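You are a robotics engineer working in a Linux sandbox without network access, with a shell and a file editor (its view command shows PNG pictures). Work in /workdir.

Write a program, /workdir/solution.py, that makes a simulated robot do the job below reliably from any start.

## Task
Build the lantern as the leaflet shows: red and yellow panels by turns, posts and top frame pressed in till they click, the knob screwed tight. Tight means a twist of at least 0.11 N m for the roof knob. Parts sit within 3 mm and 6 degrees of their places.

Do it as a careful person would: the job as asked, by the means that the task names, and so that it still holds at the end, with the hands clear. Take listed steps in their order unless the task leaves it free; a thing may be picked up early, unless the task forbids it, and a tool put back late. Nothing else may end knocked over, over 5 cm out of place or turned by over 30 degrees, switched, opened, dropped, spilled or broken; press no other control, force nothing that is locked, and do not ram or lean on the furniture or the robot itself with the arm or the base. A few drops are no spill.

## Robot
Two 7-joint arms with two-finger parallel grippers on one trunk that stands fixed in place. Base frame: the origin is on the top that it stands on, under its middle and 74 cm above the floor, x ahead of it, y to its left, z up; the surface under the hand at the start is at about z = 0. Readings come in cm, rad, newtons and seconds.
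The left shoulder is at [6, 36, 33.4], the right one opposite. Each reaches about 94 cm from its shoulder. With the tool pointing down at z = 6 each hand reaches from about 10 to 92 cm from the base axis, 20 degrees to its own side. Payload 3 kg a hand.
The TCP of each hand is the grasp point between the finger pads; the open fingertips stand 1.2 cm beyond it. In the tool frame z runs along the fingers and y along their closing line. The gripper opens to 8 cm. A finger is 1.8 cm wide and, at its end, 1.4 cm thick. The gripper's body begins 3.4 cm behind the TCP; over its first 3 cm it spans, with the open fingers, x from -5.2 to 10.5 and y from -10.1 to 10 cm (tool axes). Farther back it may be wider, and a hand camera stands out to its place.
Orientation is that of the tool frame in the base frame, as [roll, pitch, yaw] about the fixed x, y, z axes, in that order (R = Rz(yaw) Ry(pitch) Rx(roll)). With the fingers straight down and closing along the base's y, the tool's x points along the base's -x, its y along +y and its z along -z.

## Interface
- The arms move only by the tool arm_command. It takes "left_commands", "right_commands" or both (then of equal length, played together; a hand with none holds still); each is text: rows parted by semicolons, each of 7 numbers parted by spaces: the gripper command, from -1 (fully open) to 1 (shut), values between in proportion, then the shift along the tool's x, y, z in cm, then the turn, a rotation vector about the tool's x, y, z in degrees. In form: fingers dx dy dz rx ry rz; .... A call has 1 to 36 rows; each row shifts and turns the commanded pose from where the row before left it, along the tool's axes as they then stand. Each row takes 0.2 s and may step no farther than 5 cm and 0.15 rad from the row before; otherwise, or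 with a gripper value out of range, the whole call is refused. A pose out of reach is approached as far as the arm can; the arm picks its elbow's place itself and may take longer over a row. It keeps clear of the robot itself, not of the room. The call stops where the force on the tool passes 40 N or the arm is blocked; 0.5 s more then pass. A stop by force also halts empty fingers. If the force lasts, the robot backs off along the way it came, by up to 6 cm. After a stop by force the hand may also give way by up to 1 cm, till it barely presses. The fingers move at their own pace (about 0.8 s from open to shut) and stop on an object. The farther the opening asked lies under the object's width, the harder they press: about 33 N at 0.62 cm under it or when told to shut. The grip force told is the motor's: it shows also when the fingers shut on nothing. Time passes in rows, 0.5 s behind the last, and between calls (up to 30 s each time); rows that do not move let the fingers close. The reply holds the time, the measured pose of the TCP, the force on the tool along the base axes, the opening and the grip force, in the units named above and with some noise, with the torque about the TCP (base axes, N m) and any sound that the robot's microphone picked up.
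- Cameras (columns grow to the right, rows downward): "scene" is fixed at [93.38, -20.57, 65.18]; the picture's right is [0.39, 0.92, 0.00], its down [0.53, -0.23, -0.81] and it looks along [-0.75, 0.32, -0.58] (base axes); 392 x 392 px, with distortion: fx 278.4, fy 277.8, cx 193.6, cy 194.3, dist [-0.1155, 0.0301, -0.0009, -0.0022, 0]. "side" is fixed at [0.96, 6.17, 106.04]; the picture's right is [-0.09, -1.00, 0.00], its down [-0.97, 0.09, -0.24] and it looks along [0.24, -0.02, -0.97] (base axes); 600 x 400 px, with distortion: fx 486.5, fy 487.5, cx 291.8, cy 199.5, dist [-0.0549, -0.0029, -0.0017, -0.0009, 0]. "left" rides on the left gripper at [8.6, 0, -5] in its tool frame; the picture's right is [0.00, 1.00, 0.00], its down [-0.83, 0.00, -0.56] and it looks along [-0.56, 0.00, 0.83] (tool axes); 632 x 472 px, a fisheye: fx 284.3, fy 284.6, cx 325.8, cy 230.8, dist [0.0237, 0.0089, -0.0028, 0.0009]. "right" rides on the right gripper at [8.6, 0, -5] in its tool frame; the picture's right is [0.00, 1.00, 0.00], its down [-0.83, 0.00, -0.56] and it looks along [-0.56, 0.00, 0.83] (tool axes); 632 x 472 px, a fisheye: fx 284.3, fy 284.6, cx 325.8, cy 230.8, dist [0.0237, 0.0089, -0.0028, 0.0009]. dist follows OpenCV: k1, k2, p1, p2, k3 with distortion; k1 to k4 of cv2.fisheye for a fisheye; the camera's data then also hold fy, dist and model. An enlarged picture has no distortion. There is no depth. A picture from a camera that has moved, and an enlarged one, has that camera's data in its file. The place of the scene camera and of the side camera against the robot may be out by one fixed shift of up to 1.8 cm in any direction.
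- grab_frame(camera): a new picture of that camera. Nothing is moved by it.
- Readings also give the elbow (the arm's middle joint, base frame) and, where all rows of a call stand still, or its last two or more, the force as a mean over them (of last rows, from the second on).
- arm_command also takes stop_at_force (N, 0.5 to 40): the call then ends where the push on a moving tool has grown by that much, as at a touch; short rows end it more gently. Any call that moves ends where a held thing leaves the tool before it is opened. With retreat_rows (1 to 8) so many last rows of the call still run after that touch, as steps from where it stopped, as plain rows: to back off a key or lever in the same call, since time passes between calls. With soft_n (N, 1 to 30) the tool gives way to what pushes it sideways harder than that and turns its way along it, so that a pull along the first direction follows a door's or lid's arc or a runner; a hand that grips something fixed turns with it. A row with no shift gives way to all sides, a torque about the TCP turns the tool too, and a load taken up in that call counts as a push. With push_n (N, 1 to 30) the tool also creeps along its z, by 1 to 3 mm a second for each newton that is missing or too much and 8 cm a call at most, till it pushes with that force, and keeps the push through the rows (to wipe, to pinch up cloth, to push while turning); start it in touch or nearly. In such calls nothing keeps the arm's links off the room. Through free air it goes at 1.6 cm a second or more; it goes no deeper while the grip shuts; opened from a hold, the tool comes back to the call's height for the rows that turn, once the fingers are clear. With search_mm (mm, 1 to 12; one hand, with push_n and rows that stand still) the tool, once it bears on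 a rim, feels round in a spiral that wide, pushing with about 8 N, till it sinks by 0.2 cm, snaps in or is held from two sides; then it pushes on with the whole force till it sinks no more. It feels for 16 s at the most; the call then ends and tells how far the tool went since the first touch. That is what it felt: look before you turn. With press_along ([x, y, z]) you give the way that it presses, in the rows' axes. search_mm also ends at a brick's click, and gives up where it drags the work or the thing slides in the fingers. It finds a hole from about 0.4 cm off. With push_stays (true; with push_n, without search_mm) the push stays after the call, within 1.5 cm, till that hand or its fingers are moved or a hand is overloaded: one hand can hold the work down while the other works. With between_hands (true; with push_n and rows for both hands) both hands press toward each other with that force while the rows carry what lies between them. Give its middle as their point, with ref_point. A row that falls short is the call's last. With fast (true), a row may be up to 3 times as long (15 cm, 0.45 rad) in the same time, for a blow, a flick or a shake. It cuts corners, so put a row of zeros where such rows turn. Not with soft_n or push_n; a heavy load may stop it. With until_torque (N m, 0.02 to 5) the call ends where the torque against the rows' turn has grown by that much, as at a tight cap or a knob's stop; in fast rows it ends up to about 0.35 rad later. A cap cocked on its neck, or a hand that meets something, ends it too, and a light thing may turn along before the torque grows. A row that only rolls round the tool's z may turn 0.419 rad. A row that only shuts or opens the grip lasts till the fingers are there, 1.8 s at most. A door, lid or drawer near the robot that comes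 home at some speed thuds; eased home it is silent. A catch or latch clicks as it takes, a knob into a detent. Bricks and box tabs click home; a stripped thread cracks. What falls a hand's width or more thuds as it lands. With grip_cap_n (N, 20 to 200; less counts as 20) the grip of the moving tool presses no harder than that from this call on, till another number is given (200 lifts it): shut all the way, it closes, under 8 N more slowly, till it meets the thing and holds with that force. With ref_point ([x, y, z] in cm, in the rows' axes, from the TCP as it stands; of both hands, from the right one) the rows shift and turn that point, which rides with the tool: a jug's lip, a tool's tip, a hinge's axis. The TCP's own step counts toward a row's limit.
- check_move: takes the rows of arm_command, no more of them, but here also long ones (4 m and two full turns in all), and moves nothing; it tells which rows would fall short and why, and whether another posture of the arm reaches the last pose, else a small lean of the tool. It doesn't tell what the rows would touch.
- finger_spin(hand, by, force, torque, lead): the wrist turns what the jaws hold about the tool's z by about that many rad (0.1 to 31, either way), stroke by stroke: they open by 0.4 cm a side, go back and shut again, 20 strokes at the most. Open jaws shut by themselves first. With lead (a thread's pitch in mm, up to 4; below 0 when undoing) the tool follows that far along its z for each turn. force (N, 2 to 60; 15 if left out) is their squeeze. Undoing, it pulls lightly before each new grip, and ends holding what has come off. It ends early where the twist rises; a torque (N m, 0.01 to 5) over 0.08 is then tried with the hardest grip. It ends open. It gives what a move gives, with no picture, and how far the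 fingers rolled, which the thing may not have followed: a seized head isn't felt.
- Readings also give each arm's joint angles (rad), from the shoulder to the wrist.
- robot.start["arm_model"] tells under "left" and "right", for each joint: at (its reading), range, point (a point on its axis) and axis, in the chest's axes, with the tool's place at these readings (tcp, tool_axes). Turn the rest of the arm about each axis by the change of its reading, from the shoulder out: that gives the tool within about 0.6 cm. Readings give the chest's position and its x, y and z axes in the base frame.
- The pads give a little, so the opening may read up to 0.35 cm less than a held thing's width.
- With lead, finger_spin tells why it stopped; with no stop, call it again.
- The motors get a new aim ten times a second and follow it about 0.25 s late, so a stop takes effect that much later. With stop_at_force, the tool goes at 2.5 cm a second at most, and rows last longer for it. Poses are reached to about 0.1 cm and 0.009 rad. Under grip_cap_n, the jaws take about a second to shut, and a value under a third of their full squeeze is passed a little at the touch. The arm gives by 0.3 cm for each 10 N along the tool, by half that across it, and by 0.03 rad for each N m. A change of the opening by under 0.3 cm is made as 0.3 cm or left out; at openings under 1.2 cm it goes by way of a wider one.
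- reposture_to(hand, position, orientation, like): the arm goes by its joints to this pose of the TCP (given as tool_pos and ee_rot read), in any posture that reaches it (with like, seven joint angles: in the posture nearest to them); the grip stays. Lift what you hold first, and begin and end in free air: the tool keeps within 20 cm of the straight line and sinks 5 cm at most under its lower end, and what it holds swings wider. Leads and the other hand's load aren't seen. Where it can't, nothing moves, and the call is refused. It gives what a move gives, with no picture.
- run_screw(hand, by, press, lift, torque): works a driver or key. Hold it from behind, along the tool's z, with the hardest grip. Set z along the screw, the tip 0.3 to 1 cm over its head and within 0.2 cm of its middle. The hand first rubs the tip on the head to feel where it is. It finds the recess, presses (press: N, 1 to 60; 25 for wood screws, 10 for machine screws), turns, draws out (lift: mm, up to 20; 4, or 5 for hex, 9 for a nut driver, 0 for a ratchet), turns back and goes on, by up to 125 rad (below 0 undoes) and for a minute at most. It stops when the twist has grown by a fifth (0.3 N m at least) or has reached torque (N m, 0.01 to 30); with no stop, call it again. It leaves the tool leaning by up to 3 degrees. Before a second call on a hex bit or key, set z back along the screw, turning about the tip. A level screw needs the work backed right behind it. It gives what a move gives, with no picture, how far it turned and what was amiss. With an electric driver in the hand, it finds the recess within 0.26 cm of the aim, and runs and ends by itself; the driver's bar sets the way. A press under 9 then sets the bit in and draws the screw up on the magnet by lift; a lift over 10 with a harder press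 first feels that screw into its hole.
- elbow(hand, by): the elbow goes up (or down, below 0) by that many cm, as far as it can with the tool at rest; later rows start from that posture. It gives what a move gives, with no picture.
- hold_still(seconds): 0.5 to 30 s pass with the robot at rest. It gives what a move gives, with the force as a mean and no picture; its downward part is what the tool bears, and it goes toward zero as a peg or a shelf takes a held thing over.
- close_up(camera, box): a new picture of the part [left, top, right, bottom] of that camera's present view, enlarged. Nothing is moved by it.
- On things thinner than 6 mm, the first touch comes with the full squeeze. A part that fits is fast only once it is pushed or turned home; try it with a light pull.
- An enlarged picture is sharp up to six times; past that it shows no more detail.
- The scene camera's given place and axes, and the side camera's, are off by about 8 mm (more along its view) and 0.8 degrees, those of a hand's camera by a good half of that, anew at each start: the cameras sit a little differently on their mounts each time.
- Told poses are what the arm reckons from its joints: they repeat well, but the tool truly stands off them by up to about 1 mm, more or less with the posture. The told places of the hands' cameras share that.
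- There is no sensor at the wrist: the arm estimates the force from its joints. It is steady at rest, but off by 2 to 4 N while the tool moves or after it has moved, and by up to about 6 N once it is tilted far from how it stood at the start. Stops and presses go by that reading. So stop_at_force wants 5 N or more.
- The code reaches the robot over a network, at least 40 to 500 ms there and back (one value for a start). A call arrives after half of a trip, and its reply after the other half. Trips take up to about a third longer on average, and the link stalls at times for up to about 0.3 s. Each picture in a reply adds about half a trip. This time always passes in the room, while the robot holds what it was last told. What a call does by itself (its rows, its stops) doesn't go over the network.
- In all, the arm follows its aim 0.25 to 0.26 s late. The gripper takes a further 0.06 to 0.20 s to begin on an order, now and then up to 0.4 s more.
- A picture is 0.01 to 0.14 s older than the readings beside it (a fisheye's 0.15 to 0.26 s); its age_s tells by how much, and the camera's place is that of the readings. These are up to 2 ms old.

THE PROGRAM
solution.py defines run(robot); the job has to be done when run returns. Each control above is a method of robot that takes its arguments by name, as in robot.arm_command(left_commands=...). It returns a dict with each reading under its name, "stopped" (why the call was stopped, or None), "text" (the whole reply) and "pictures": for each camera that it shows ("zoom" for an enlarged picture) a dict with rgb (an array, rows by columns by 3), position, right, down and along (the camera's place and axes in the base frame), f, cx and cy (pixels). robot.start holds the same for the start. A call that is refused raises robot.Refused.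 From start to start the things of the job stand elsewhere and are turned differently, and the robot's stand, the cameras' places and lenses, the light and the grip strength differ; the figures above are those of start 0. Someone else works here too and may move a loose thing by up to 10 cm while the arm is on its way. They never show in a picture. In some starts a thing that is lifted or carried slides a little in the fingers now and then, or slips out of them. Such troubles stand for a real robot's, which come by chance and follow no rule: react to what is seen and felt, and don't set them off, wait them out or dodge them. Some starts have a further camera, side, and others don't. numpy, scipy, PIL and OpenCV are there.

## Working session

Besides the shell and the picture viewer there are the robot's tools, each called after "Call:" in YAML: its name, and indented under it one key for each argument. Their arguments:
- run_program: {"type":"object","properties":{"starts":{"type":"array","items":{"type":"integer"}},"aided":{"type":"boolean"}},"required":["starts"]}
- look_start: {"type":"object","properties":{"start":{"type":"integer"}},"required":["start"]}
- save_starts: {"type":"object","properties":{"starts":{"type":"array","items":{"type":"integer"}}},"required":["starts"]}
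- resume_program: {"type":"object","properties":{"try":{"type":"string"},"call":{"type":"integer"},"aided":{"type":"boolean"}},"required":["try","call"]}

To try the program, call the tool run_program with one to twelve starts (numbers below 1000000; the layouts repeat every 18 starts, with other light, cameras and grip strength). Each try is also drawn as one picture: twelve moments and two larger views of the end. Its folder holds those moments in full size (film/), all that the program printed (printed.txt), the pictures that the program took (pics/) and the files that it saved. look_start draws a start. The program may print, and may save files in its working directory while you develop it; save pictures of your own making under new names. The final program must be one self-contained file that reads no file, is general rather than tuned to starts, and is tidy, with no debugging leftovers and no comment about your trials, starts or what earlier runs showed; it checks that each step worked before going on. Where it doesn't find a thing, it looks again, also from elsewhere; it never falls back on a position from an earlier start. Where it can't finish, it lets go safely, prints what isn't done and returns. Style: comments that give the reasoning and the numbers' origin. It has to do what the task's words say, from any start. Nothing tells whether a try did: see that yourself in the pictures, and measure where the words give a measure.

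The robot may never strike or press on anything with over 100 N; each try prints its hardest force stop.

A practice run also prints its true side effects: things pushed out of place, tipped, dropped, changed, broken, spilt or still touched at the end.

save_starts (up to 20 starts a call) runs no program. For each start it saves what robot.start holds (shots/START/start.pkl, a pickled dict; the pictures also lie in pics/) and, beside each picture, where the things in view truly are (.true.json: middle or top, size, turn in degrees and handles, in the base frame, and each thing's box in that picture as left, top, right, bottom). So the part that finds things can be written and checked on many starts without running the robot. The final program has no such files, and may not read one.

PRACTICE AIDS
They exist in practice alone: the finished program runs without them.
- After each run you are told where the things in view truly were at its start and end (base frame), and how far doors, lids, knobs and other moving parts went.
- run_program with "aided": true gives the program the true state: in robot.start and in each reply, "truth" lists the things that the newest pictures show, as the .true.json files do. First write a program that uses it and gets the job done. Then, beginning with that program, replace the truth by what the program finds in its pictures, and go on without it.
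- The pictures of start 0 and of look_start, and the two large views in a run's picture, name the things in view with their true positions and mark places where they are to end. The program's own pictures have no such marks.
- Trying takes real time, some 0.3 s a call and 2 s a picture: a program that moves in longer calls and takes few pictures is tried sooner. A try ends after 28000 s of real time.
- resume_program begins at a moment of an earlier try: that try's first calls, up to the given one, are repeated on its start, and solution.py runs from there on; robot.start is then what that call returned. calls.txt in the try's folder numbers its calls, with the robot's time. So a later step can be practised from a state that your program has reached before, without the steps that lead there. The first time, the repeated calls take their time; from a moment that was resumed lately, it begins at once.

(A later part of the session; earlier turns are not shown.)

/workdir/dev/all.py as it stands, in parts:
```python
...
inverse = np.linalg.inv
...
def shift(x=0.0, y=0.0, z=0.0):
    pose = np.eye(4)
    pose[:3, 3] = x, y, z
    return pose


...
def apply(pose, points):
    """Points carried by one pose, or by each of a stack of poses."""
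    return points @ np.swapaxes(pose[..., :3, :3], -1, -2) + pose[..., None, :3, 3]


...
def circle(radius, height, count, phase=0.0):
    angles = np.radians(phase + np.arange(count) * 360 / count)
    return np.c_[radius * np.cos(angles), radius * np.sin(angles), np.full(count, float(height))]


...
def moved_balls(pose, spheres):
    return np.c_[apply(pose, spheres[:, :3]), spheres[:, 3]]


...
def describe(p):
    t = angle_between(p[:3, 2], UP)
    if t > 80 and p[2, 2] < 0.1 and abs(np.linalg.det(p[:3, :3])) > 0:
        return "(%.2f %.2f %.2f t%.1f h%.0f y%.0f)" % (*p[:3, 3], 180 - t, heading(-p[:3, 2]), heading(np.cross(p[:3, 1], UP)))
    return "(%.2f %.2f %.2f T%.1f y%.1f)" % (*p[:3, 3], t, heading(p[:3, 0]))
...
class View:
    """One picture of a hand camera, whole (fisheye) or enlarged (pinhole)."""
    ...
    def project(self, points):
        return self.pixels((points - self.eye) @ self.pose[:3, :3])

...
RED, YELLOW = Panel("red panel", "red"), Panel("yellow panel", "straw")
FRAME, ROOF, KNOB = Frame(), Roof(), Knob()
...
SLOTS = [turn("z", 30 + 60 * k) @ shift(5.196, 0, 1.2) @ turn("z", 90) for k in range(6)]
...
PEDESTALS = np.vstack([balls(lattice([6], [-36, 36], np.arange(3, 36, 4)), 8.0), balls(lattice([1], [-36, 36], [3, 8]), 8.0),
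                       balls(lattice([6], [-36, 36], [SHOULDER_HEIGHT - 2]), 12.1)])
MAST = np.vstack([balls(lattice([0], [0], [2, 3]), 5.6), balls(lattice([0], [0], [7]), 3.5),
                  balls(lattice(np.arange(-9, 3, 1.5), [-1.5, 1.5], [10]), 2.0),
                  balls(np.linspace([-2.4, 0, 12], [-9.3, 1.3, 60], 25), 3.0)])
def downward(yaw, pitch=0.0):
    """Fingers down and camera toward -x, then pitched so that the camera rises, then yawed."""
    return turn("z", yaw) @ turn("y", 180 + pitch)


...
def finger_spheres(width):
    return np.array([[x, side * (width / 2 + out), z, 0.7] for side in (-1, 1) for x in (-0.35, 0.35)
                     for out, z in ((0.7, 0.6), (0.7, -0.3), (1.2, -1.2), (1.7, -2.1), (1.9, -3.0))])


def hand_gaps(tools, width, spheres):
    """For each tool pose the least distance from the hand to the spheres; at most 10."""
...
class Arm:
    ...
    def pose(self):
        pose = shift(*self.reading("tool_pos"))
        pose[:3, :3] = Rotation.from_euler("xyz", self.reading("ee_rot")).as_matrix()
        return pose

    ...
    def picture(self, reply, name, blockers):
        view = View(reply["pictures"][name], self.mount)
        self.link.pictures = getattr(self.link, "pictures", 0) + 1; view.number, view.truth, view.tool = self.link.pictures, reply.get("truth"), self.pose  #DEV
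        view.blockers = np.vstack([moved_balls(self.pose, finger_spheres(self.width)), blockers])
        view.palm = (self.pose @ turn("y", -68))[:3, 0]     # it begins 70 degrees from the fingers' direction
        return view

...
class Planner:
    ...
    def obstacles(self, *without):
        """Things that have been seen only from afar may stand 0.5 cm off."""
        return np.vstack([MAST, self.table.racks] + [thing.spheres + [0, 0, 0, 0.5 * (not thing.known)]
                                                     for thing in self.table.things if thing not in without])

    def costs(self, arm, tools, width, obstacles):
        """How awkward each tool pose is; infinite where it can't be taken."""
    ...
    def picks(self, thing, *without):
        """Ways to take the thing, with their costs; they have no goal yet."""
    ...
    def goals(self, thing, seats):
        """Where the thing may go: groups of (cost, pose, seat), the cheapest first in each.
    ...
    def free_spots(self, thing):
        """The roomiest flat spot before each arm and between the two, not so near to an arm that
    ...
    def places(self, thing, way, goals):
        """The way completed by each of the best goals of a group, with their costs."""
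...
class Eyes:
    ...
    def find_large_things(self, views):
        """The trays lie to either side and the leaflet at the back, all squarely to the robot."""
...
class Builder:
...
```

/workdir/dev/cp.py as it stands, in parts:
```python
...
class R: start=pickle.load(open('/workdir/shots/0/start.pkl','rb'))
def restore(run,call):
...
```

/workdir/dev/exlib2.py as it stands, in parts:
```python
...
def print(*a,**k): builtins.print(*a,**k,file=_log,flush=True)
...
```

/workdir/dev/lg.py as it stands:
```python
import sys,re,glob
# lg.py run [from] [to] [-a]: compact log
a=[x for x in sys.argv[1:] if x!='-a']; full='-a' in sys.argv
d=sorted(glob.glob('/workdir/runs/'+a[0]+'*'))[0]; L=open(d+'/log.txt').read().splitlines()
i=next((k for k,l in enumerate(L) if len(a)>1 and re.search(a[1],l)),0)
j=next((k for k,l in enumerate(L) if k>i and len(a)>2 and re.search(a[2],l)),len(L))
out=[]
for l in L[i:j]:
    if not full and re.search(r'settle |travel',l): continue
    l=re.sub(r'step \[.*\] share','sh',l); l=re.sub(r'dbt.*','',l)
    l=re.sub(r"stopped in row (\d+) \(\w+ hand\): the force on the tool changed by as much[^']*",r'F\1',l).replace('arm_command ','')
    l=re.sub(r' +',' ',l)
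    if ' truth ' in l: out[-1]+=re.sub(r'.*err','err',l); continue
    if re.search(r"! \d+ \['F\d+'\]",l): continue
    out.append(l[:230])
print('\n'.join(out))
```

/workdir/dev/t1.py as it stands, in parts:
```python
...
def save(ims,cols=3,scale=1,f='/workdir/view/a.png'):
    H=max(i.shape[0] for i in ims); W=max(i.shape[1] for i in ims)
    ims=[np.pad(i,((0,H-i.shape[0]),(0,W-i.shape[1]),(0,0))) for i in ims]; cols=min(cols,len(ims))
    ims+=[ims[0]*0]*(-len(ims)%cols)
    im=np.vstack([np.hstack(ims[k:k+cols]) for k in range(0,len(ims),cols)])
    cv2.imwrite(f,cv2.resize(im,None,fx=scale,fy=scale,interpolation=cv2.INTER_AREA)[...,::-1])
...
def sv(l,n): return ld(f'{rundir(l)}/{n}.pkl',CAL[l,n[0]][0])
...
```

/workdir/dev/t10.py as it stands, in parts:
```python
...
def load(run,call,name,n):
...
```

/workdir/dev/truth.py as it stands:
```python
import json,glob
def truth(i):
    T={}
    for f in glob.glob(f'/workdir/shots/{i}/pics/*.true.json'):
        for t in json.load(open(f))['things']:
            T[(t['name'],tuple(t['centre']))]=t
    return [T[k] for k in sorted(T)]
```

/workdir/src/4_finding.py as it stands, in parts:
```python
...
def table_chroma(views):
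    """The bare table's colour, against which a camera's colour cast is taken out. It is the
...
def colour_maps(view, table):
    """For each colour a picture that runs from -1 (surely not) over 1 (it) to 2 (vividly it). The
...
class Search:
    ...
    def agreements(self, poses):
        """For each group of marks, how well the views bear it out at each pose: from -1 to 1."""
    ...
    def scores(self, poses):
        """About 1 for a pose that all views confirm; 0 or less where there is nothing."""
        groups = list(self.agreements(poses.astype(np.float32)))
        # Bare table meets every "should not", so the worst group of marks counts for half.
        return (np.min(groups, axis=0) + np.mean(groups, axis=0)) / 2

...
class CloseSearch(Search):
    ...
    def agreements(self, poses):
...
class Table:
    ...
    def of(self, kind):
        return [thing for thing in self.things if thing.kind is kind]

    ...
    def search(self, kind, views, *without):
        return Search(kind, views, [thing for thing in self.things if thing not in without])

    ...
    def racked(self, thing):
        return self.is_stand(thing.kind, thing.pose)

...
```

```bash
cd /workdir; cat dev/cp.py; cat dev/t11.py; cat dev/t8.py | head -60; ls runs/036_start59/*.pkl | grep cp | head -30; cat dev/ed.py
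```

```text
exec(open('/workdir/dev/t1.py').read())
import glob
K={k.name:k for k in (TRAY,LEAFLET,BASE,HOLDER,CANDLE,POST,RED,YELLOW,FRAME,ROOF,KNOB)}
class R: start=pickle.load(open('/workdir/shots/0/start.pkl','rb'))
def restore(run,call):
    cp=pickle.load(open('/workdir/runs/%s/cp%04d.pkl'%(run,call),'rb'))
    b=Builder(R()); t=b.table; b.link.readings.update(cp['readings'])
    k=dict(K); k['lantern']=Lantern(tuple((K[n],np.array(p)) for n,p in cp['parts']))
    for n,p,known,sd in cp['things']:
        t.things.append(Thing(k[n],np.array(p),known)); t.things[-1].set_down=sd
    t.lantern=t.of(k['lantern'])[0]; t.stands={K[n]:list(np.array(v)) for n,v in cp['stands'].items()}; t.stands[YELLOW]=t.stands[RED]
    t.racks=balls(np.vstack([*apply(np.array(t.stands[POST]),UP[None]),*apply(np.array(t.stands[RED]),lattice(range(-2,3),[0],[1]))]),0.7)
    for arm,(m,c,f,busy) in zip(b.arms,cp['arms']): arm.mount,arm.table,arm.fingers=np.array(m),np.array(c),f
    return b
# planner stress test: random fallen parts.  t11.py seed count kinds
exec(open('/workdir/dev/t8.py').read().split("if __name__")[0])
import io,contextlib,time
rng=np.random.default_rng(int(sys.argv[1])); names=sys.argv[3].split(',')
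for n in range(int(sys.argv[2])):
    l=int(rng.integers(18)); b=world(l); tb=b.table; kind={k.name[:3] if k is not HOLDER else 'hol':k for k in (HOLDER,CANDLE,POST,RED,YELLOW,KNOB)}[rng.choice(names)]
    done=False
    for k,seats in STEPS:
        stop=int(rng.integers(len(seats))) if k is kind else 99
        for i,s in enumerate(rng.permutation(np.array(seats))):
            th=max(tb.of(k),key=lambda t:t.pose[0,3])
            if i==stop: done=True; break
            tb.things.remove(th); tb.lantern.kind=Lantern((*tb.lantern.kind.parts,(k,s)))
        if done: break
    others=np.vstack([tb.spheres(th),tb.racks,MAST,PEDESTALS])
    while True:
        p=th.middle+(tb.lantern.middle-th.middle)*rng.random()+rng.normal(size=3)*5; p[2]=0; p[0]=max(p[0],18+4*rng.normal())
        rest=kind.rests[1] if kind is not HOLDER or rng.random()<0.4 else kind.twins[0]
        pose=shift(*p)@turn('z',rng.random()*360)@kind.centred(rest)
        pose=raised(pose,tb.floor(apply(pose,kind.spheres[:,:3])).max())
        for h in np.arange(0,2.5,0.1):
            if sphere_gap(moved_balls(raised(pose,h),kind.spheres),others)>-0.1: break
        else: continue
        if h==0 or kind in (POST,RED,YELLOW): break
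    th.pose=raised(pose,h); th.known=True; d=describe(th.pose)
    out=io.StringIO(); t=time.time(); _LOG=out
    with contextlib.redirect_stdout(out): dry(b,kind,seats)
    s=out.getvalue(); print('L%d'%l,kind.name,stop,d,'lantern',tb.lantern.pose[:2,3].round(),'moves',s.count('WAY'),'FAIL' if 'FAIL' in s else '','%.0fs'%(time.time()-t),flush=True)
    if 'FAIL' in s or s.count('WAY')>3 or '-v' in sys.argv: print('\n'.join('      '+r[:150] for r in s.splitlines()[:9]),flush=True)
exec(open('/workdir/dev/t1.py').read())
# planner dry run with a fake robot
W=pickle.load(open('/workdir/dev/worlds.pkl','rb')); TR=pickle.load(open('/workdir/dev/truth.pkl','rb'))
K={k.name:k for k in (TRAY,LEAFLET,BASE,HOLDER,CANDLE,POST,RED,YELLOW,FRAME,ROOF,KNOB)}
class R: 
    start=pickle.load(open('/workdir/shots/0/start.pkl','rb'))
Arm.reaches=lambda s,p:True
Planner.use=lambda s,a:None
_note=note
def note(*a):
    if a[0]=='WAY': _note(*a)
def world(l):
    b=Builder(R()); tb=b.table; tb.things=[Thing(K[n],p,K[n] in (POST,RED,YELLOW,TRAY,LEAFLET,BASE)) for n,p in W[l]]
    tb.lantern=tb.of(BASE)[0]; tb.lantern.kind=Lantern()
    tb.of(CANDLE)[0].pose=tpose(TR[l]['battery candle'][0])
    sl=[t.pose for t in tb.of(RED)+tb.of(YELLOW)]; tb.stands={POST:[t.pose for t in tb.of(POST)],RED:sl,YELLOW:sl}
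    tb.racks=balls(np.vstack([*apply(np.array(tb.stands[POST]),UP[None]),*apply(np.array(sl),lattice(range(-2,3),[0],[1]))]),0.7)
    return b
def mv(b,th,free):
    tb=b.table; print('%-8s'%th.kind.name[:8],end='')
    w=b.planner.choose(th,free)
    if w is None: print('NONE',describe(th.pose)); return False
    if w.seat is not None:
        tb.things.remove(th); tb.lantern.kind=Lantern((*tb.lantern.kind.parts,(th.kind,w.seat))); return True
    th.pose=w.goal; th.set_down+=1
    if th.kind is KNOB and w.goal[2,2]>.8: th.pose=shift(*w.goal[:2,3],tb.floor(w.goal[None,:3,3])[0])
    return True
def dry(b,kind,seats):
    tb=b.table
    for rep in range(6):
        th=max(tb.of(kind),key=lambda t:(not tb.racked(t) or t.set_down>0,t.pose[0,3]))
        free=[s for s in seats if not tb.lantern.kind.has(kind,s)]
        m=th
        for _ in range(3):
            if m is None or mv(b,m,free if m is th else []): break
            m=b.planner.in_the_way(m); print('  in the way',m and m.kind.name,m and describe(m.pose))
        if th not in tb.things: return
    print('FAIL'); tb.things.remove(th); tb.lantern.kind=Lantern((*tb.lantern.kind.parts,(kind,free[0])))
if __name__=='__main__':
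  for l in map(int,sys.argv[1:]):
    b=world(l); print('LAYOUT',l)
    for kind,seats in STEPS:
        for _ in seats: dry(b,kind,seats)
runs/036_start59/cp0071.pkl
runs/036_start59/cp0084.pkl
runs/036_start59/cp0129.pkl
runs/036_start59/cp0146.pkl
runs/036_start59/cp0205.pkl
runs/036_start59/cp0219.pkl
runs/036_start59/cp0231.pkl
runs/036_start59/cp0243.pkl
runs/036_start59/cp0255.pkl
runs/036_start59/cp0267.pkl
runs/036_start59/cp0279.pkl
runs/036_start59/cp0291.pkl
runs/036_start59/cp0303.pkl
runs/036_start59/cp0315.pkl
runs/036_start59/cp0327.pkl
runs/036_start59/cp0339.pkl
runs/036_start59/cp0351.pkl
runs/036_start59/cp0363.pkl
import re
def sub(path, old, new, count=1):
    s = open(path).read()
    assert s.count(old) >= 1, (path, old[:60])
    assert count != 1 or s.count(old) == 1, (path, old[:60], s.count(old))
    open(path, "w").write(s.replace(old, new))
def between(path, start, end, new):
    s = open(path).read()
    i = s.index(start); j = s.index(end, i) if end else len(s)
    open(path, "w").write(s[:i] + new + s[j:])
V, K, F, A, P, J = ["src/%s.py" % n for n in ("2_vision", "3_kinds", "4_finding", "5_arm", "6_planner", "7_job")]
```

```bash
cd /workdir; cat runs/036_start58/printed.txt | cut -c1-200 | head -40; python3 dev/lg.py 036_start58 "=====" | cut -c1-200 | grep -v "truth\|settle\|fit#.*framed" | head -150
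```

```text
Trying again: the candle holder slipped out.
Trying again: the hand met something on its way to the candle holder.
Trying again: the candle holder slipped out.
Trying again: the candle slipped out.
Trying again: the candle slipped out.
Trying again: the candle slipped out.
 76 ===== candle holder (25.02 -6.97 -0.00 T0.0 y-10.5) 122.7 call 71
 84 seek candle holder (25.13 -6.94 0.00 T0.0 y-10.8) 0.909
 92 seek candle holder (25.07 -7.05 0.00 T0.0 y-11.3) 0.952
 94 identify candle holder (25.10 -7.03 -0.04 T0.0 y-7.4) 0.887 0.713 #10
 104 WAY 3.4 left (25.10 -7.02 2.56 t0.0 h146 y-37) -> (39.30 -10.75 3.80 t0.0 h135 y-45) True 4.5
 106 fit#11 candle holder (25.11 -7.11 -0.04 T0.2 y-7.4) sh 0.93 n98 err [ 0.01 -0.21 -0.04] tilt 0 yaw 20.0
 109 gripped candle holder 4.38 [ 0.025 -0. 0.054]
 112 FORCED DROP candle holder (35.64 -8.91 5.76 T0.2 y-10.8)
 112 SETBACK the candle holder slipped out
 112 ===== candle holder (34.24 -8.92 2.25 t90.0 h-180 y0) 187.6 call 103
 119 seek candle holder (33.38 -6.77 0.00 T0.0 y4.2) 0.73
 126 seek candle holder (33.20 -7.01 0.00 T0.0 y8.5) 0.783
 128 identify candle holder (33.25 -6.95 -0.02 T0.1 y-4.2) 0.896 0.782 #13
 130 WAY 17.9 left (33.26 -6.95 3.84 t39.9 h176 y-4) -> (40.00 48.00 3.85 t40.0 h30 y-150) False 4.5
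 134 fit#14 candle holder (33.26 -7.00 -0.05 T0.3 y-4.2) sh 0.82 n98 err [ 0.07 -0.2 -0.05] tilt 0 yaw -7.0
 136 ! 124 ["stopped in row 1 (left hand): the arm was blocked (arm near the robot's body); the commanded pose is now the m"]
 136 SETBACK the hand met something on its way to the candle holder
 136 ===== candle holder (33.26 -7.00 -0.05 T0.3 y-4.2) 227.7 call 124
 136 twisted [-0.927 -0.888 2.176 2.498 -0.075 -0.077 1.518]
 139 UNTWIST left (42.00 -7.03 39.98 t0.2 h-67 y-58) [ 0.752 0.002 0.124 1.888 -0.002 1.253 -0.141]
 143 seek candle holder (33.01 -6.80 0.00 T0.0 y-1.4) 0.743
 150 seek candle holder (33.03 -6.91 0.00 T0.0 y5.6) 0.781
 152 identify candle holder (33.24 -6.97 -0.03 T0.2 y-4.4) 0.919 0.766 #16
 157 way? 18.7 right (33.23 -6.97 3.88 t40.2 h175 y-4) -> (22.00 -9.00 3.91 t40.0 h90 y-90) False right hand would fall short: row 4, 5, 6, 7 (row 4: joint 2, 4 at its end (1 is at the shoulder); shor
 159 WAY 18.7 right (33.23 -6.97 3.89 t40.2 h146 y-34) -> (22.00 -9.00 3.91 t40.0 h90 y-90) False 4.5
 164 fit#17 candle holder (33.24 -6.94 -0.06 T0.0 y-4.4) sh 0.88 n106 err [ 0.04 -0.14 -0.06] tilt 0 yaw -7.0
 168 gripped candle holder 4.38 [ 0.015 -0. 0.026]
 182 touch 0.005 [0. 0.] [-0.051 -0.028] [-0.5 -0.7 -0.6]
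 184 ===== candle holder (22.00 -9.00 0.00 T0.0 y-60.0) 312.7 call 168
 186 twisted [-1.164 0.115 2.169 2.33 -0.422 1.518 -3.512]
 189 UNTWIST right (42.00 -8.95 39.99 t0.2 h57 y46) [ 0.646 -0.337 0. 2.253 -0.002 1.229 -0.161]
 193 seek candle holder (21.96 -8.87 0.00 T0.0 y17.9) 0.909
 200 seek candle holder (21.90 -8.94 0.00 T0.0 y6.9) 0.952
 202 identify candle holder (21.91 -8.83 -0.02 T0.3 y0.2) 0.9 0.696 #20
 213 WAY 3.7 left (21.92 -8.82 2.58 t0.3 h57 y-120) -> (39.30 -10.75 3.80 t0.0 h135 y-45) True 4.5
 218 fit#21 candle holder (21.95 -8.91 -0.04 T0.4 y0.2) sh 0.97 n102 err [-0.04 -0.1 -0.04] tilt 0 yaw -60.0
 221 gripped candle holder 4.41 [-0.06 0. -0.033]
 227 fit#23 lantern (39.09 -10.83 0.00 T0.0 y31.3) sh 0.08 n12 
 227 lean [] [([45.8, -8.6, 1.2], -89.0)]
 228 lantern? (45.09 -8.39 0.00 T0.0 y45.1) 0.676
 233 fit#25 lantern (45.39 -8.44 0.03 T0.0 y45.1) sh 0.13 n19 
 233 lean [] [([45.8, -8.6, 1.2], -89.0)]
 234 lantern? (44.89 -8.70 0.00 T0.0 y28.1) 0.784
 239 fit#27 lantern (45.75 -8.80 0.04 T0.0 y30.6) sh 0.95 n138 
 239 lean [] [([45.8, -8.6, 1.2], -89.0)]
 240 FORCED DROP candle holder (45.71 -8.72 3.85 T0.2 y75.8)
 240 SETBACK the candle holder slipped out
 240 ===== candle holder (44.31 -8.72 2.25 t90.0 h-180 y0) 402.6 call 220
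 247 twisted [ 0.077 0.471 0.803 2.1 -0.492 0.763 -2.475]
 249 UNTWIST left (42.01 -7.77 40.02 t0.0 h41 y-49) [ 0.351 0.021 0.536 1.869 -0.01 1.253 0.033]
 254 fit#28 candle holder (45.79 -8.78 1.32 T1.1 y75.6) sh 0.58 n88 err [ 0.01 -0.16 0.12] tilt 0 yaw 15.0
 254 fit#29 candle holder (46.03 -9.04 2.05 T2.3 y75.6) sh 0.35 n53 err [ 0.23 -0.38 0.85] tilt 0 yaw 15.0
 254 fit#30 candle holder (45.93 -8.75 1.35 T3.6 y60.1) sh 0.57 n85 err [ 0.05 -0.12 0.15] tilt 0 yaw 15.0
 254 fit#31 candle holder (45.80 -8.86 1.36 T3.2 y75.0) sh 0.61 n91 err [ 0.02 -0.18 0.16] tilt 0 yaw 15.0
 254 fit#32 candle holder (45.56 -9.12 1.33 T12.6 y49.6) sh 0.48 n72 err [-0.09 -0.26 0.1 ] tilt 0 yaw 15.0
 254 perched candle holder (45.80 -8.86 1.36 T3.2 y75.0) 0.611 91
 259 seek candle holder (43.72 -8.78 4.65 t90.0 h59 y-121) 0.416
 259 blot (46.41 -9.07 3.40 T0.0 y-2.5) 0.909
 260 twisted [ 0.225 0.422 0.646 2.105 -0.389 0.731 -2.536]
 263 UNTWIST left (42.02 -7.57 39.96 t0.2 h12 y-49) [ 0.414 0.016 0.468 1.874 -0.003 1.253 0.023]
 266 seek candle holder (42.75 -12.14 4.65 t90.0 h-151 y29) 0.377
 266 blot (46.12 -10.10 3.40 T0.0 y5.2) 0.952
 268 identify candle holder (46.13 -9.16 1.00 T9.5 y-143.7) 0.425 0.492 #42
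 273 seek candle holder (44.12 -6.96 4.65 t90.0 h-16 y164) 0.383
 273 blot (45.52 -8.92 3.40 T0.0 y-5.5) 0.968
 277 identify candle holder (45.81 -8.73 1.25 T2.4 y123.4) 0.613 0.648 #52
 283 seek candle holder (46.54 -13.25 4.65 t90.0 h-81 y99) 0.332
 283 blot (45.73 -9.78 3.40 T0.0 y5.9) 0.976
 288 identify candle holder (45.80 -8.73 1.29 T1.3 y-154.5) 0.572 0.669 #62
 295 WAY 4.9 right (45.76 -8.68 4.29 t1.3 h123 y116) -> (45.75 -8.80 4.24 t0.0 h-58 y-59) True 4.5
 302 fit#63 candle holder (45.74 -8.79 1.32 T1.1 y-154.5) sh 0.52 n55 err [-0.07 -0.17 0.12] tilt 0 yaw 15.0
 306 gripped candle holder 4.38 [-0.04 -0. -0.038]
 318 fit#65 lantern (45.60 -8.61 0.02 T0.1 y31.2) sh 0.92 n145 
 318 lean [] [([45.7, -8.7, 1.2], -89.0)]
 322 touch 0.003 [0. 0.] [-0.033 -0.023] [-0.1 -1.6 0.4]
 328 fit#66 candle holder (45.55 -8.62 1.33 T0.2 y31.2) sh 0.68 n51 err [-0.15 0.09 0.13] tilt 0 yaw -159.0
 328 ===== candle (12.05 11.38 -0.00 T0.0 y2.3) 529.7 call 289
 341 seek candle (17.69 9.15 1.80 t90.0 h-8 y172) 0.909
 344 twisted [-0.407 0.309 1.503 2.225 -0.384 0.93 -3.393]
 349 UNTWIST right (42.01 9.70 39.98 t0.1 h-158 y60) [ 0.798 0.065 0.11 1.813 -0.009 1.262 -0.141]
 354 seek candle (12.14 11.60 0.00 T0.0 y12.8) 0.952
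 356 identify candle (12.00 11.41 -0.05 T0.2 y0.0) 0.894 0.964 #67
 362 WAY 1.4 right (12.00 11.43 4.00 t0.2 h70 y75) -> (45.60 -8.60 5.57 t0.1 h87 y-29) True 3.6
 367 fit#68 candle (11.99 11.37 -0.06 T0.0 y0.0) sh 0.80 n61 err [-0.11 -0.03 -0.06] tilt 0 yaw -128.0
 374 gripped candle 3.53 [-0.063 -0. -0.05 ]
 379 FORCED DROP candle (39.26 0.74 6.45 T0.3 y-55.2)
 379 SETBACK the candle slipped out
 379 ===== candle (36.34 0.73 1.80 t90.0 h-180 y0) 598.2 call 325
 386 seek candle (32.88 8.28 2.40 t90.0 h-30 y150) 0.909
 393 seek candle (33.69 10.90 2.40 t90.0 h-2 y178) 0.952
 395 identify candle (27.84 5.06 2.39 t89.9 h-92 y88) 0.868 0.74 #69
 406 WAY 16.6 right (27.97 9.11 3.08 t21.1 h44 y-92) -> (22.00 -8.31 4.05 t75.0 h105 y105) False 3.6
 410 fit#70 candle (27.87 4.97 2.40 t90.0 h-92 y88) sh 0.58 n45 err [-0.11 -0.13 0. ] tilt 90 yaw 178.0
 414 gripped candle 3.46 [ 0.007 0. -0.015]
 453 touch 0.072 [0. 0.] [0.004 0.062] [ 1.2 -1.3 -0.1]
 456 ===== candle (22.00 -9.00 0.00 T0.0 y-90.0) 678.4 call 372
 465 seek candle (21.74 -9.01 -0.00 T0.0 y2.7) 0.909
 482 seek candle (21.95 -8.86 0.00 T0.0 y-5.9) 0.952
 484 identify candle (21.93 -8.84 -0.07 T0.3 y-0.0) 0.889 0.964 #75
 490 WAY 1.9 left (21.95 -8.83 3.98 t0.3 h27 y-150) -> (45.60 -8.60 5.57 t0.1 h87 y-29) True 3.6
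 495 fit#76 candle (22.04 -8.92 -0.07 T0.5 y0.0) sh 0.89 n68 err [-0.04 -0.1 -0.07] tilt 0 yaw 69.0
 499 gripped candle 3.5 [-0.032 0. 0.064]
 506 FORCED DROP candle (43.55 -8.68 6.69 T0.2 y103.1)
 506 SETBACK the candle slipped out
 506 ===== candle (40.61 -8.67 1.80 t90.0 h-180 y0) 746.4 call 405
 520 fit#77 candle (45.98 -9.04 0.97 T5.2 y121.2) sh 0.38 n32 err [ 0.5 -0.57 1.86] tilt 0 yaw -159.0
 521 fit#78 candle (45.53 -8.48 3.63 T0.6 y121.2) sh 0.23 n19 err [-0.2 0.23 4.53] tilt 0 yaw -159.0
 521 fit#79 candle (45.69 -17.22 3.19 T45.1 y126.0) sh 0.20 n9 err [ 2.1 -7.24 3.06] tilt 0 yaw -159.0
 521 fit#80 candle (49.15 -16.89 1.44 T22.4 y162.1) sh 0.17 n10 err [ 2.98 -6.95 2.08] tilt 0 yaw -159.0
 521 fit#81 candle (49.62 -16.57 2.12 T20.1 y69.4) sh 0.31 n15 err [ 3.28 -6.85 2.81] tilt 0 yaw -159.0
 521 perched candle (45.98 -9.04 0.97 T5.2 y121.2) 0.381 32
 530 seek candle (32.70 -0.64 1.80 t90.0 h-178 y2) 0.909
 540 seek candle (34.24 3.92 1.80 t90.0 h135 y-45) 0.952
 542 identify candle (32.85 -0.29 1.81 t90.0 h179 y-1) 0.817 0.918 #82
 551 WAY 15.0 right (37.45 -0.33 2.95 t20.0 h-1 y179) -> (45.02 -7.63 6.12 t70.0 h121 y121) True 3.6
 561 fit#83 candle (32.71 -0.20 1.81 t90.0 h-180 y0) sh 0.73 n55 err [-0.09 -0. 0.01] tilt 90 yaw -90.0
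 567 gripped candle 3.43 [ 0.057 -0. 0.055]
 578 fit#85 lantern (45.68 -8.76 0.04 T0.1 y31.2) sh 0.55 n80 
 578 lean [] [([45.7, -8.7, 1.2], -89.0)]
 580 ! 449 ['heard: thud']
 582 FORCED DROP candle (45.67 -8.81 12.51 T0.2 y-58.7)
 582 SETBACK the candle slipped out
 582 ===== candle (42.75 -8.80 1.80 t90.0 h-180 y0) 832.3 call 451
 599 fit#86 candle (45.62 -8.80 1.46 T0.2 y-58.8) sh 1.00 n81 err [-0.07 0.01 -0.04] tilt 0 yaw 177.0
 599 fit#87 candle (45.59 -8.83 4.07 T1.0 y-58.8) sh 0.22 n18 err [-0.13 0.03 2.56] tilt 0 yaw 177.0
 600 fit#88 candle (45.60 -8.81 1.49 T0.7 y-87.6) sh 0.99 n80 err [-0.07 0.01 -0.01] tilt 0 yaw 177.0
 600 fit#89 candle (45.66 -9.15 1.44 T4.6 y-51.4) sh 0.79 n64 err [-0.08 -0.07 -0.08] tilt 0 yaw 177.0
 600 fit#90 candle (45.68 -9.16 1.44 T4.8 y-28.7) sh 0.79 n64 err [-0.07 -0.07 -0.07] tilt 0 yaw 177.0
 600 perched candle (45.62 -8.80 1.46 T0.2 y-58.8) 1.0 81
 602 WAY 1.8 right (45.63 -8.79 6.06 t0.2 h75 y61) -> (45.69 -8.76 6.14 t0.1 h85 y-29) True 3.6
 608 fit#91 candle (45.56 -8.90 1.46 T0.3 y-58.8) sh 0.72 n48 err [-0.14 -0.09 -0.04] tilt 0 yaw 177.0
 612 gripped candle 3.46 [0.013 0. 0.043]
 633 fit#96 lantern (45.57 -8.67 0.02 T0.1 y31.2) sh 0.95 n183 
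 633 lean [] [([45.7, -8.7, 1.2], -89.0)]
 638 touch -0.08 [0. 0.] [-0.012 -0.004] [ 0.3 -0.9 0.7]
 644 fit#97 candle (45.53 -8.64 1.45 T0.3 y-148.8) sh 1.00 n41 err [-0.18 0.08 -0.05] tilt 0 yaw 87.0
 644 ===== post (48.25 -46.66 0.60 T0.0 y88.8) 908.1 call 495
 646 WAY 0.1 right (48.25 -46.66 10.00 t0.0 h-16 y164) -> (40.43 -11.76 10.63 t0.1 h96 y-59) True 1.2
 654 fit#98 post (48.42 -46.51 0.61 T0.1 y88.8) sh 0.88 n97 err [-0.08 -0.01 -0.04] tilt 0 yaw -90.0
 658 gripped post 1.15 [ 0.026 -0. -0.039]
 658 FAKE MOVE (5, -4, 0)
 673 fit#100 lantern (50.67 -12.69 0.02 T0.1 y31.0) sh 0.04 n7 
 673 lean [] [([45.7, -8.7, 1.2], -89.0)]
 675 lantern? (45.32 -8.61 0.00 T0.0 y19.3) 0.832
 682 fit#102 lantern (45.57 -8.58 0.03 T0.0 y26.4) sh 0.23 n44 
 682 lean [] [([45.7, -8.7, 1.2], -89.0)]
 683 lantern? (45.29 -8.96 0.00 T0.0 y37.9) 0.823
 690 fit#104 lantern (45.58 -8.64 0.03 T0.0 y31.4) sh 0.89 n180 
 690 lean [] [([45.7, -8.7, 1.2], -89.0)]
 699 ! 528 ['heard: snap', 'F1']
```

```bash
cd /workdir; cat dev/t1.py | head -20; cat > /tmp/d1.py <<'E'
exec(open('/workdir/dev/cp.py').read())
b=restore('036_start59',243); tb=b.table; pl=b.planner
for t in tb.things: print(t.kind.name,describe(t.pose),t.known)
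th=[t for t in tb.of(RED) if not tb.racked(t)][0]; th.known=True
pk=pl.picks(th); print(len(pk))
for c,w in sorted(pk,key=lambda x:x[0])[:10]: print(round(c,1),w.arm.name,describe(w.tool),w.width)
g=pl.goals(th,SLOTS[4:5]); print([len(x) for x in g], pl.free_spots(th))
for c,w in sorted(pk,key=lambda x:x[0])[:10]:
    print([len(pl.places(th,w,x)) for x in g])
E
python3 /tmp/d1.py
```

```text
import sys,glob,pickle,time
import os
_p=[open(f).read() for f in sorted(glob.glob('/workdir/src/*.py'))]; _p.insert(1,open('/workdir/src/0_dev.txt').read().replace('open("log.txt", "w")','sys.stdout'))
open('/workdir/dev/all.py','w').write(''.join(_p)); exec(compile(''.join(_p),'/workdir/dev/all.py','exec'))
np.set_printoptions(precision=3,suppress=True,linewidth=170)
def rundir(l): return glob.glob(f'/workdir/runs/00[89]_start{l+18}')[0]
def ld(f,m=np.zeros(6)):
    d=pickle.load(open(f,'rb')); v=View(d['pic'],m); v.S=d['S']; v.hand=d['hand']; v.truth=d.get('truth') or d['S'].get('truth')
    v.tool=shift(*v.S[v.hand+'_tool_pos']); v.tool[:3,:3]=Rotation.from_euler('xyz',v.S[v.hand+'_ee_rot']).as_matrix(); return v
def draw(v,kind,pose,gain=1.3):
    im=np.clip(v.picture['rgb']*gain,0,255).astype(np.uint8)
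    e=kind.outline(apply(inverse(pose),v.eye[None])[0])
    for p in v.project(apply(pose,e.points)):
        if abs(p).max()<5000: cv2.circle(im,tuple(int(a) for a in p*16),14,(0,255,0),-1,cv2.LINE_AA,4)
    return im
def save(ims,cols=3,scale=1,f='/workdir/view/a.png'):
    H=max(i.shape[0] for i in ims); W=max(i.shape[1] for i in ims)
    ims=[np.pad(i,((0,H-i.shape[0]),(0,W-i.shape[1]),(0,0))) for i in ims]; cols=min(cols,len(ims))
    ims+=[ims[0]*0]*(-len(ims)%cols)
    im=np.vstack([np.hstack(ims[k:k+cols]) for k in range(0,len(ims),cols)])
tray (39.01 17.19 0.00 T0.0 y-0.8) True
tray (37.54 -35.11 0.00 T0.0 y-0.9) True
leaflet (72.19 -10.23 0.00 T0.0 y-2.1) True
roof (40.97 -31.99 0.60 T0.0 y5.2) False
lantern (38.68 -10.65 0.03 T0.0 y28.2) True
top frame (42.16 10.81 0.60 T0.0 y0.4) False
post (26.88 -45.70 0.60 T0.0 y89.1) True
post (31.08 -45.76 0.60 T0.0 y89.1) True
post (35.28 -45.83 0.60 T0.0 y89.1) True
post (39.48 -45.89 0.60 T0.0 y89.1) True
post (43.67 -45.96 0.60 T0.0 y89.1) True
post (47.87 -46.02 0.60 T0.0 y89.1) True
red panel (28.64 27.08 0.60 T0.0 y89.2) True
red panel (34.86 17.00 1.99 t90.5 h-91 y-90) False
yellow panel (37.04 26.97 0.60 T0.0 y89.2) True
yellow panel (41.24 26.91 0.60 T0.0 y89.2) True
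candle holder (23.10 -9.63 0.00 T0.0 y4.0) False
knob (20.33 -35.72 1.28 t90.0 h43 y-137) False
candle (18.19 15.23 0.00 T0.0 y-12.2) False
0
[1, 3, 21] [array([ 37., -54.,   0.]), array([16., -3.,  0.]), array([40., 51.,  0.])]
```

```bash
cd /workdir; cat > /tmp/d1.py <<'E'
exec(open('/workdir/dev/cp.py').read())
b=restore('036_start59',243); tb=b.table; pl=b.planner
th=[t for t in tb.of(RED) if not tb.racked(t)][0]; th.known=True
print(th.pose, th.middle)
for h in (1.5,4,6.5):
  for tilt in range(-180,180,30):
    tool=th.pose@shift(0,0,h)@downward(0,tilt)
    if tool[2,2]<-0.5:
        print(h,tilt,describe(tool),hand_gaps(tool[None],1.5,th.spheres),[(t.kind.name,hand_gaps(tool[None],1.5,t.spheres).round(2)) for t in tb.things if hand_gaps(tool[None],1.5,t.spheres)[0]<1.5], [pl.costs(a,tool[None],1.5,pl.obstacles(th)) for a in b.arms])
E
python3 /tmp/d1.py
```

```text
[[ 0.757  0.653  0.012 34.86 ]
 [-0.015 -0.001  1.    17.   ]
 [ 0.653 -0.757  0.009  1.992]
 [ 0.     0.     0.     1.   ]] [34.925 22.5    2.039]
1.5 60 (34.88 18.50 2.00 t55.3 h36 y-90) [-0.35] [('tray', array([-0.28])), ('top frame', array([1.19])), ('red panel', array([-0.35])), ('yellow panel', array([-0.35])), ('yellow panel', array([-0.35]))] [array([inf]), array([inf])]
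1.5 90 (34.88 18.50 2.00 t49.2 h-1 y-90) [0.4] [('top frame', array([-0.6])), ('red panel', array([0.4])), ('yellow panel', array([-0.06])), ('yellow panel', array([-0.35]))] [array([inf]), array([inf])]
1.5 120 (34.88 18.50 2.00 t55.9 h-38 y-90) [0.4] [('top frame', array([-0.6])), ('red panel', array([0.4])), ('yellow panel', array([-0.35]))] [array([inf]), array([inf])]
4 60 (34.91 21.00 2.03 t55.3 h36 y-90) [-0.038] [('tray', array([-0.4])), ('red panel', array([1.31])), ('red panel', array([-0.04])), ('yellow panel', array([-0.35])), ('yellow panel', array([-0.35]))] [array([inf]), array([inf])]
4 90 (34.91 21.00 2.03 t49.2 h-1 y-90) [0.4] [('top frame', array([1.17])), ('red panel', array([0.4])), ('yellow panel', array([-0.06])), ('yellow panel', array([-0.35]))] [array([inf]), array([inf])]
4 120 (34.91 21.00 2.03 t55.9 h-38 y-90) [-0.009] [('top frame', array([-0.6])), ('red panel', array([-0.01])), ('yellow panel', array([-0.35]))] [array([inf]), array([inf])]
6.5 60 (34.94 23.50 2.05 t55.3 h36 y-90) [-0.006] [('tray', array([0.23])), ('red panel', array([0.92])), ('red panel', array([-0.01])), ('yellow panel', array([-0.35])), ('yellow panel', array([-0.35]))] [array([inf]), array([inf])]
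6.5 90 (34.94 23.50 2.05 t49.2 h-1 y-90) [0.4] [('red panel', array([0.4])), ('yellow panel', array([-0.35])), ('yellow panel', array([-0.35]))] [array([inf]), array([inf])]
6.5 120 (34.94 23.50 2.05 t55.9 h-38 y-90) [-0.35] [('top frame', array([-0.6])), ('red panel', array([-0.35])), ('yellow panel', array([0.58])), ('yellow panel', array([-0.35]))] [array([inf]), array([inf])]
```

```bash
cd /workdir; ls dev; cat dev/t10.py; python3 dev/lg.py 036_start69 -a | cut -c1-200 | grep -v "truth\|settle" | head -60; ls runs/036_start69/pics | head -20
```

```text
all.py
build.py
cal.pkl
collect.py
cp.py
ed.py
exlib.py
exlib2.py
geo.py
harness.txt
kin.py
lg.py
lg.sh
m1.py
m2.py
m3.py
m4.py
m5.py
m6.py
m7.py
m8.py
m9.py
mont.py
mount0r.npy
mount16l.npy
mount16r.npy
probe1.txt
rf.py
stops.pkl
t1.py
t10.py
t11.py
t2.py
t3.py
t4.py
t5.py
t6.py
t7.py
t8.py
t9.py
truth.pkl
truth.py
v1.py
v2.py
v3.py
worlds.pkl
# replays the recorded identify calls with the present code
exec(open('/workdir/dev/cp.py').read()); exec(open('/workdir/dev/rf.py').read().split('\n',1)[1])
import re
_ov=[]
def overlay(kind,prior,pose,fit,views,sigma,spheres,tag=''): _ov.append((prior,pose,fit))
def note(*a): pass
def cases(run):
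    d='/workdir/runs/'+run; call=None; last=None
    for ln in open(d+'/log.txt'):
        m=re.search(r'===== .* call (\d+)',ln)
        if m: call=int(m.group(1))
        m=re.search(r' inspect (.*) \(([-\d.]+) ([-\d.]+)',ln)
        m=re.search(r' identify (.*) (\(.*\)) ([-\d.]+) ([-\d.]+) #(\d+)',ln)
        if m: yield call,m.group(1),m.group(2),float(m.group(3)),int(m.group(5))
def load(run,call,name,n):
    b=restore(run,call); f=lf(run,n); kind=K[name]
    pics=[p for p in sorted(glob.glob('/workdir/runs/'+run+'/pics/*.png'),key=lambda p:int(os.path.basename(p).split('_')[0])) if not os.path.basename(p).startswith('000')]
    mid=Thing(kind,f['prior']).middle
    th=min([t for t in b.table.of(kind) if not t.known] or b.table.of(kind),key=lambda t:length(t.middle-mid)); th.pose=f['prior']
    wh=[]
    for v,w in zip(f['vs'],f['views']):
        p=pics[w['number']-2]; arm=b.arms['right' in os.path.basename(p)]
        v.colours=colour_maps(v,arm.table)
        import json
        u=View(dict(json.load(open(p[:-3]+'json')),rgb=cv2.imread(p)[...,::-1].copy()),arm.mount); u.blockers=v.blockers; u.colours=colour_maps(u,arm.table); wh.append(u)
    return b,th,f['vs'],wh
if __name__=='__main__':
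  for run in sys.argv[1:]:
    run,_,lim=run.partition(':'); ims=[]
    for k,(call,name,desc,share,n) in enumerate(cases(run)):
        if lim and k>=int(lim): break
        try: b,th,vs,wh=load(run,call,name,n)
        except Exception as e: print('skip',run,n,repr(e)); continue
        t=time.time(); _ov.clear(); ok=b.table.seek(th,wh,around(th.middle)); se=CloseSearch(th,wh,b.table); s=b.eyes.identify(th,vs,se,se.candidates()); sc=se.scores(th.pose[None])[0]
        print(run,n,name,'old',desc,share,'| new',describe(th.pose),round(s,2),'col %.2f'%sc,th.known,len(vs),'fits',len(_ov),'%.1fs'%(time.time()-t),flush=True)
 0 layout 15
 4 travel left (38.00 34.00 36.00 t0.0 h165 y-15) [ 0.06 -0.01 0.02 -0.001 0.002 0.004] None via z37
 7 travel left (38.00 29.00 36.00 t0.0 h90 y-90) [-0.07 -0.07 0. -0.003 0.002 -0.001] None via z36
 10 travel left (34.00 24.00 36.00 t0.0 h5 y-175) [ 0.02 0.06 0.01 0.004 -0.002 0.001] None via z36
 16 travel right (38.00 -34.00 36.00 t0.0 h-165 y15) [ 0.04 0.04 0.09 -0.001 -0. 0.002] None via z38
 19 travel right (38.00 -29.00 36.00 t0.0 h-90 y90) [ 0. -0.03 -0.04 0.005 0.004 0. ] None via z36
 22 travel right (34.00 -24.00 36.00 t0.0 h-5 y175) [-0.05 0.01 0.02 -0.002 -0.004 -0.005] None via z36
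 24 found tray (39.18 21.54 0.00 T0.0 y-0.2) 0.463
 24 found tray (37.28 -30.81 0.00 T0.0 y1.0) 0.377
 24 found leaflet (70.82 -4.64 0.00 T0.0 y0.8) 0.508
 24 found roof (6.58 -35.56 0.00 T0.0 y15.4) 0.101
 24 SETBACK the roof wasn't found
 30 travel left (38.00 34.00 36.00 t0.0 h165 y-15) [ 0.01 0.01 0.4 -0.002 -0.007 -0. ] None via z38
 33 travel left (38.00 29.00 36.00 t0.0 h90 y-90) [ 0.01 0. 0.11 -0.004 0.001 -0. ] None via z36
 35 travel left (34.00 24.00 36.00 t0.0 h5 y-175) [ 0.03 -0.02 -0.02 0.002 0. -0.002] None via z36
 41 travel right (38.00 -34.00 36.00 t0.0 h-165 y15) [-0.06 -0.02 0.22 0.006 -0. 0.003] None via z38
 44 travel right (38.00 -29.00 36.00 t0.0 h-90 y90) [-0.03 0.06 -0.11 0. 0.002 0.002] None via z36
 47 travel right (34.00 -24.00 36.00 t0.0 h-5 y175) [ 0.07 -0.03 0. -0.006 -0.003 -0.007] None via z36
 49 found tray (39.15 21.50 0.00 T0.0 y-0.3) 0.468
 49 found tray (37.32 -30.81 0.00 T0.0 y1.0) 0.387
 49 found leaflet (71.01 -4.66 -0.00 T0.0 y1.0) 0.514
 49 found roof (6.44 -35.00 0.00 T0.0 y-0.8) 0.099
 49 SETBACK the roof wasn't found
 54 travel left (38.00 34.00 36.00 t0.0 h165 y-15) [ 0.04 0.06 -0.06 -0.002 -0.002 0.002] None via z38
 56 travel left (38.00 29.00 36.00 t0.0 h90 y-90) [-0.02 0. 0.05 0.002 0.002 -0. ] None via z36
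 59 travel left (34.00 24.00 36.00 t0.0 h5 y-175) [ 0.01 -0.03 0.1 0.004 0.003 -0.004] None via z36
 66 travel right (38.00 -34.00 36.00 t0.0 h-165 y15) [ 0.09 -0.07 -0.09 -0.006 -0.004 -0.005] None via z38
 68 travel right (38.00 -29.00 36.00 t0.0 h-90 y90) [-0.05 -0.03 0. -0. -0. 0.002] None via z36
 71 travel right (34.00 -24.00 36.00 t0.0 h-5 y175) [-0.05 0.06 0.01 -0.001 0.002 0.002] None via z36
 73 found tray (39.16 21.49 0.00 T0.0 y-0.3) 0.466
 74 found tray (37.32 -30.81 0.00 T0.0 y1.2) 0.388
 74 found leaflet (70.80 -4.66 0.00 T0.0 y0.9) 0.5
 74 found roof (60.26 10.06 0.00 T0.0 y1.3) 0.105
 74 SETBACK the roof wasn't found
 80 travel left (38.00 34.00 36.00 t0.0 h165 y-15) [ 0.02 0.01 0.1 -0.005 0.001 0.002] None via z38
 83 travel left (38.00 29.00 36.00 t0.0 h90 y-90) [ 0. -0.02 -0.02 0. -0.001 -0. ] None via z36
 86 travel left (34.00 24.00 36.00 t0.0 h5 y-175) [-0.02 0.06 -0.01 0.001 0.007 0. ] None via z36
 91 travel right (38.00 -34.00 36.00 t0.0 h-165 y15) [ 0.08 -0.08 -0.1 -0.001 -0.003 0.003] None via z38
 94 travel right (38.00 -29.00 36.00 t0.0 h-90 y90) [ 0.04 0.01 0.03 0. -0.001 -0.005] None via z36
 96 travel right (34.00 -24.00 36.00 t0.0 h-5 y175) [ 0.01 -0.02 0.05 -0.001 0.002 -0. ] None via z36
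 98 found tray (39.18 21.57 0.00 T0.0 y-0.2) 0.462
 98 found tray (37.24 -30.82 0.00 T0.0 y1.2) 0.389
 99 found leaflet (71.00 -5.96 0.00 T0.0 y0.9) 0.502
 99 found roof (31.41 -29.22 0.60 T0.0 y31.1) 0.437
 99 found lantern (35.89 -4.71 0.00 T0.0 y20.9) 0.686
 99 found top frame (43.41 16.24 0.60 T0.0 y40.2) 0.638
 101 travel right (37.89 -4.71 20.00 t0.0 h-0 y180) [ 0.009 -0.018 0. 0.004 -0.002 -0.004] None via z36
 103 fit#1 base (37.34 -5.36 0.70 T0.3 y22.4) sh 0.98 n206 err [ 0.85 -0.65 0.7 ] tilt 0 yaw -98.0
 104 travel right (35.89 -4.71 14.00 t0.0 h-90 y90) [-0.071 -0.048 0.04 0.002 0. 0.005] None via z26
 106 fit#2 base (35.95 -5.50 0.67 T0.3 y22.3) sh 1.00 n220 err [-0.55 -0.8 0.67] tilt 0 yaw -98.0
 107 travel right (35.89 -26.71 34.00 t0.0 h-90 y90) [-0.041 0.052 0. -0.001 0.004 0. ] None via z34
 109 fit#3 base (35.66 -5.54 0.94 T0.0 y22.3) sh 0.88 n179 err [-0.84 -0.84 0.94] tilt 0 yaw -98.0
 111 travel right (32.89 -4.71 17.00 t0.0 h-180 y0) [ 0.019 0.002 -0.03 -0.002 -0.002 0.002] None via z34
 112 fit#4 base (35.79 -4.04 0.72 T0.3 y22.3) sh 1.00 n211 err [-0.72 0.66 0.72] tilt 0 yaw -98.0
 113 mount right [-0.501 0.372 1.026 0.005 -0.008 0.008 0.684 -0.002 0.013] 0.976 [0.03 0.018 0.018 0.001 0.001 0.003 0.008 0.009 0.003]
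 120 travel left (38.57 -4.71 20.00 t0.0 h0 y-180) [ 0.003 0.01 -0.22 0.008 -0.002 -0.002] None via z38
 121 fit#5 base (36.89 -4.30 -0.55 T0.0 y21.4) sh 0.97 n206 err [ 0.39 0.4 -0.55] tilt 0 yaw -98.0
 123 travel left (36.57 -4.71 14.00 t0.0 h90 y-90) [-0.027 -0.01 -0.06 -0.003 0.004 0.004] None via z26
 125 fit#6 base (36.04 -4.22 -0.53 T0.1 y21.4) sh 1.00 n217 err [-0.46 0.48 -0.53] tilt 0 yaw -98.0
 126 travel left (36.57 17.29 34.00 t0.0 h90 y-90) [-0.037 0.1 -0.12 -0.004 -0.002 -0.003] None via z34
000_left.json
000_left.png
000_right.json
000_right.png
000_scene.json
000_scene.png
000_side.json
000_side.png
010_left.json
010_left.png
015_left.json
015_left.png
020_left.json
020_left.png
029_right.json
029_right.png
034_right.json
034_right.png
039_right.json
039_right.png
```

```bash
cd /workdir; cat > dev/sv.py <<'E'
# loads the first six survey views of a run
exec(open('/workdir/dev/cp.py').read())
import json
def survey_views(run,skip=0):
    b=Builder(R())
    pics=[p for p in sorted(glob.glob('/workdir/runs/'+run+'/pics/*.png'),key=lambda p:int(os.path.basename(p).split('_')[0])) if not os.path.basename(p).startswith('000')][skip:skip+6]
    vs=[]
    for p in pics:
        arm=b.arms['right' in os.path.basename(p)]
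        v=View(dict(json.load(open(p[:-3]+'json')),rgb=cv2.imread(p)[...,::-1].copy()),arm.mount)
        tool=v.told@inverse(arm.camera)
        v.blockers=np.vstack([moved_balls(tool,finger_spheres(8)),PEDESTALS,MAST]); v.arm=arm; vs.append(v)
    for arm in b.arms:
        arm.table=table_chroma([v for v in vs if v.arm is arm])
    for v in vs: v.colours=colour_maps(v,v.arm.table)
    return b,vs
E
cat > /tmp/d2.py <<'E'
exec(open('/workdir/dev/sv.py').read())
b,vs=survey_views('036_start69')
b.eyes.find_large_things.__func__
tb=b.table
try: b.eyes.find_large_things(vs)
except Setback as e: print(e)
se=tb.search(ROOF,vs)
for z in (0,0.6,1.2,1.8):
    p=shift(31.45,-29,z); print(z,[a.round(2) for a in se.agreements(p[None])],se.scores(p[None]))
ims=[]
for v in vs[3:]:
    im=np.clip(v.picture['rgb']*1.3,0,255).astype(np.uint8)
    for c,s,pts in ROOF.marks:
        for q in v.project(apply(shift(31.45,-29,0.6),pts)): cv2.circle(im,tuple(int(a) for a in q),2,(0,255,0) if s>0 else (0,0,255),-1)
    ims.append(im)
for v in vs[3:]: ims.append(np.dstack([np.clip(v.colours[c]*80+80,0,255).astype(np.uint8) for c in ('red','gold','blue')]))
save(ims,3,0.8)
E
python3 /tmp/d2.py; grep -c . dev/t1.py; tail -5 dev/t1.py
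```

```text
   1 found tray (39.16 21.55 0.00 T0.0 y-0.2) 0.463
   1 found tray (37.28 -30.81 0.00 T0.0 y1.0) 0.377
   1 found leaflet (70.78 -4.71 0.00 T0.0 y0.6) 0.506
   1 found roof (6.62 -35.53 0.00 T0.0 y15.2) 0.101
the roof wasn't found
0 [array([0.58]), array([0.75]), array([0.17])] [0.333]
0.6 [array([0.54]), array([0.8]), array([0.13])] [0.311]
1.2 [array([0.5]), array([0.84]), array([0.03])] [0.241]
1.8 [array([0.45]), array([0.87]), array([0.])] [0.222]
32
def rect(v,T,xs,ys,step=2,gain=1.4):
    from geo import grid
    P=apply(T,np.stack([*np.meshgrid(xs,ys),np.zeros((len(ys),len(xs)))],-1))
    u=v.project(P).astype(np.float32)
    return grid(cv2.remap(v.picture['rgb'],u[...,0],u[...,1],cv2.INTER_CUBIC),xs,ys,step,gain)
```

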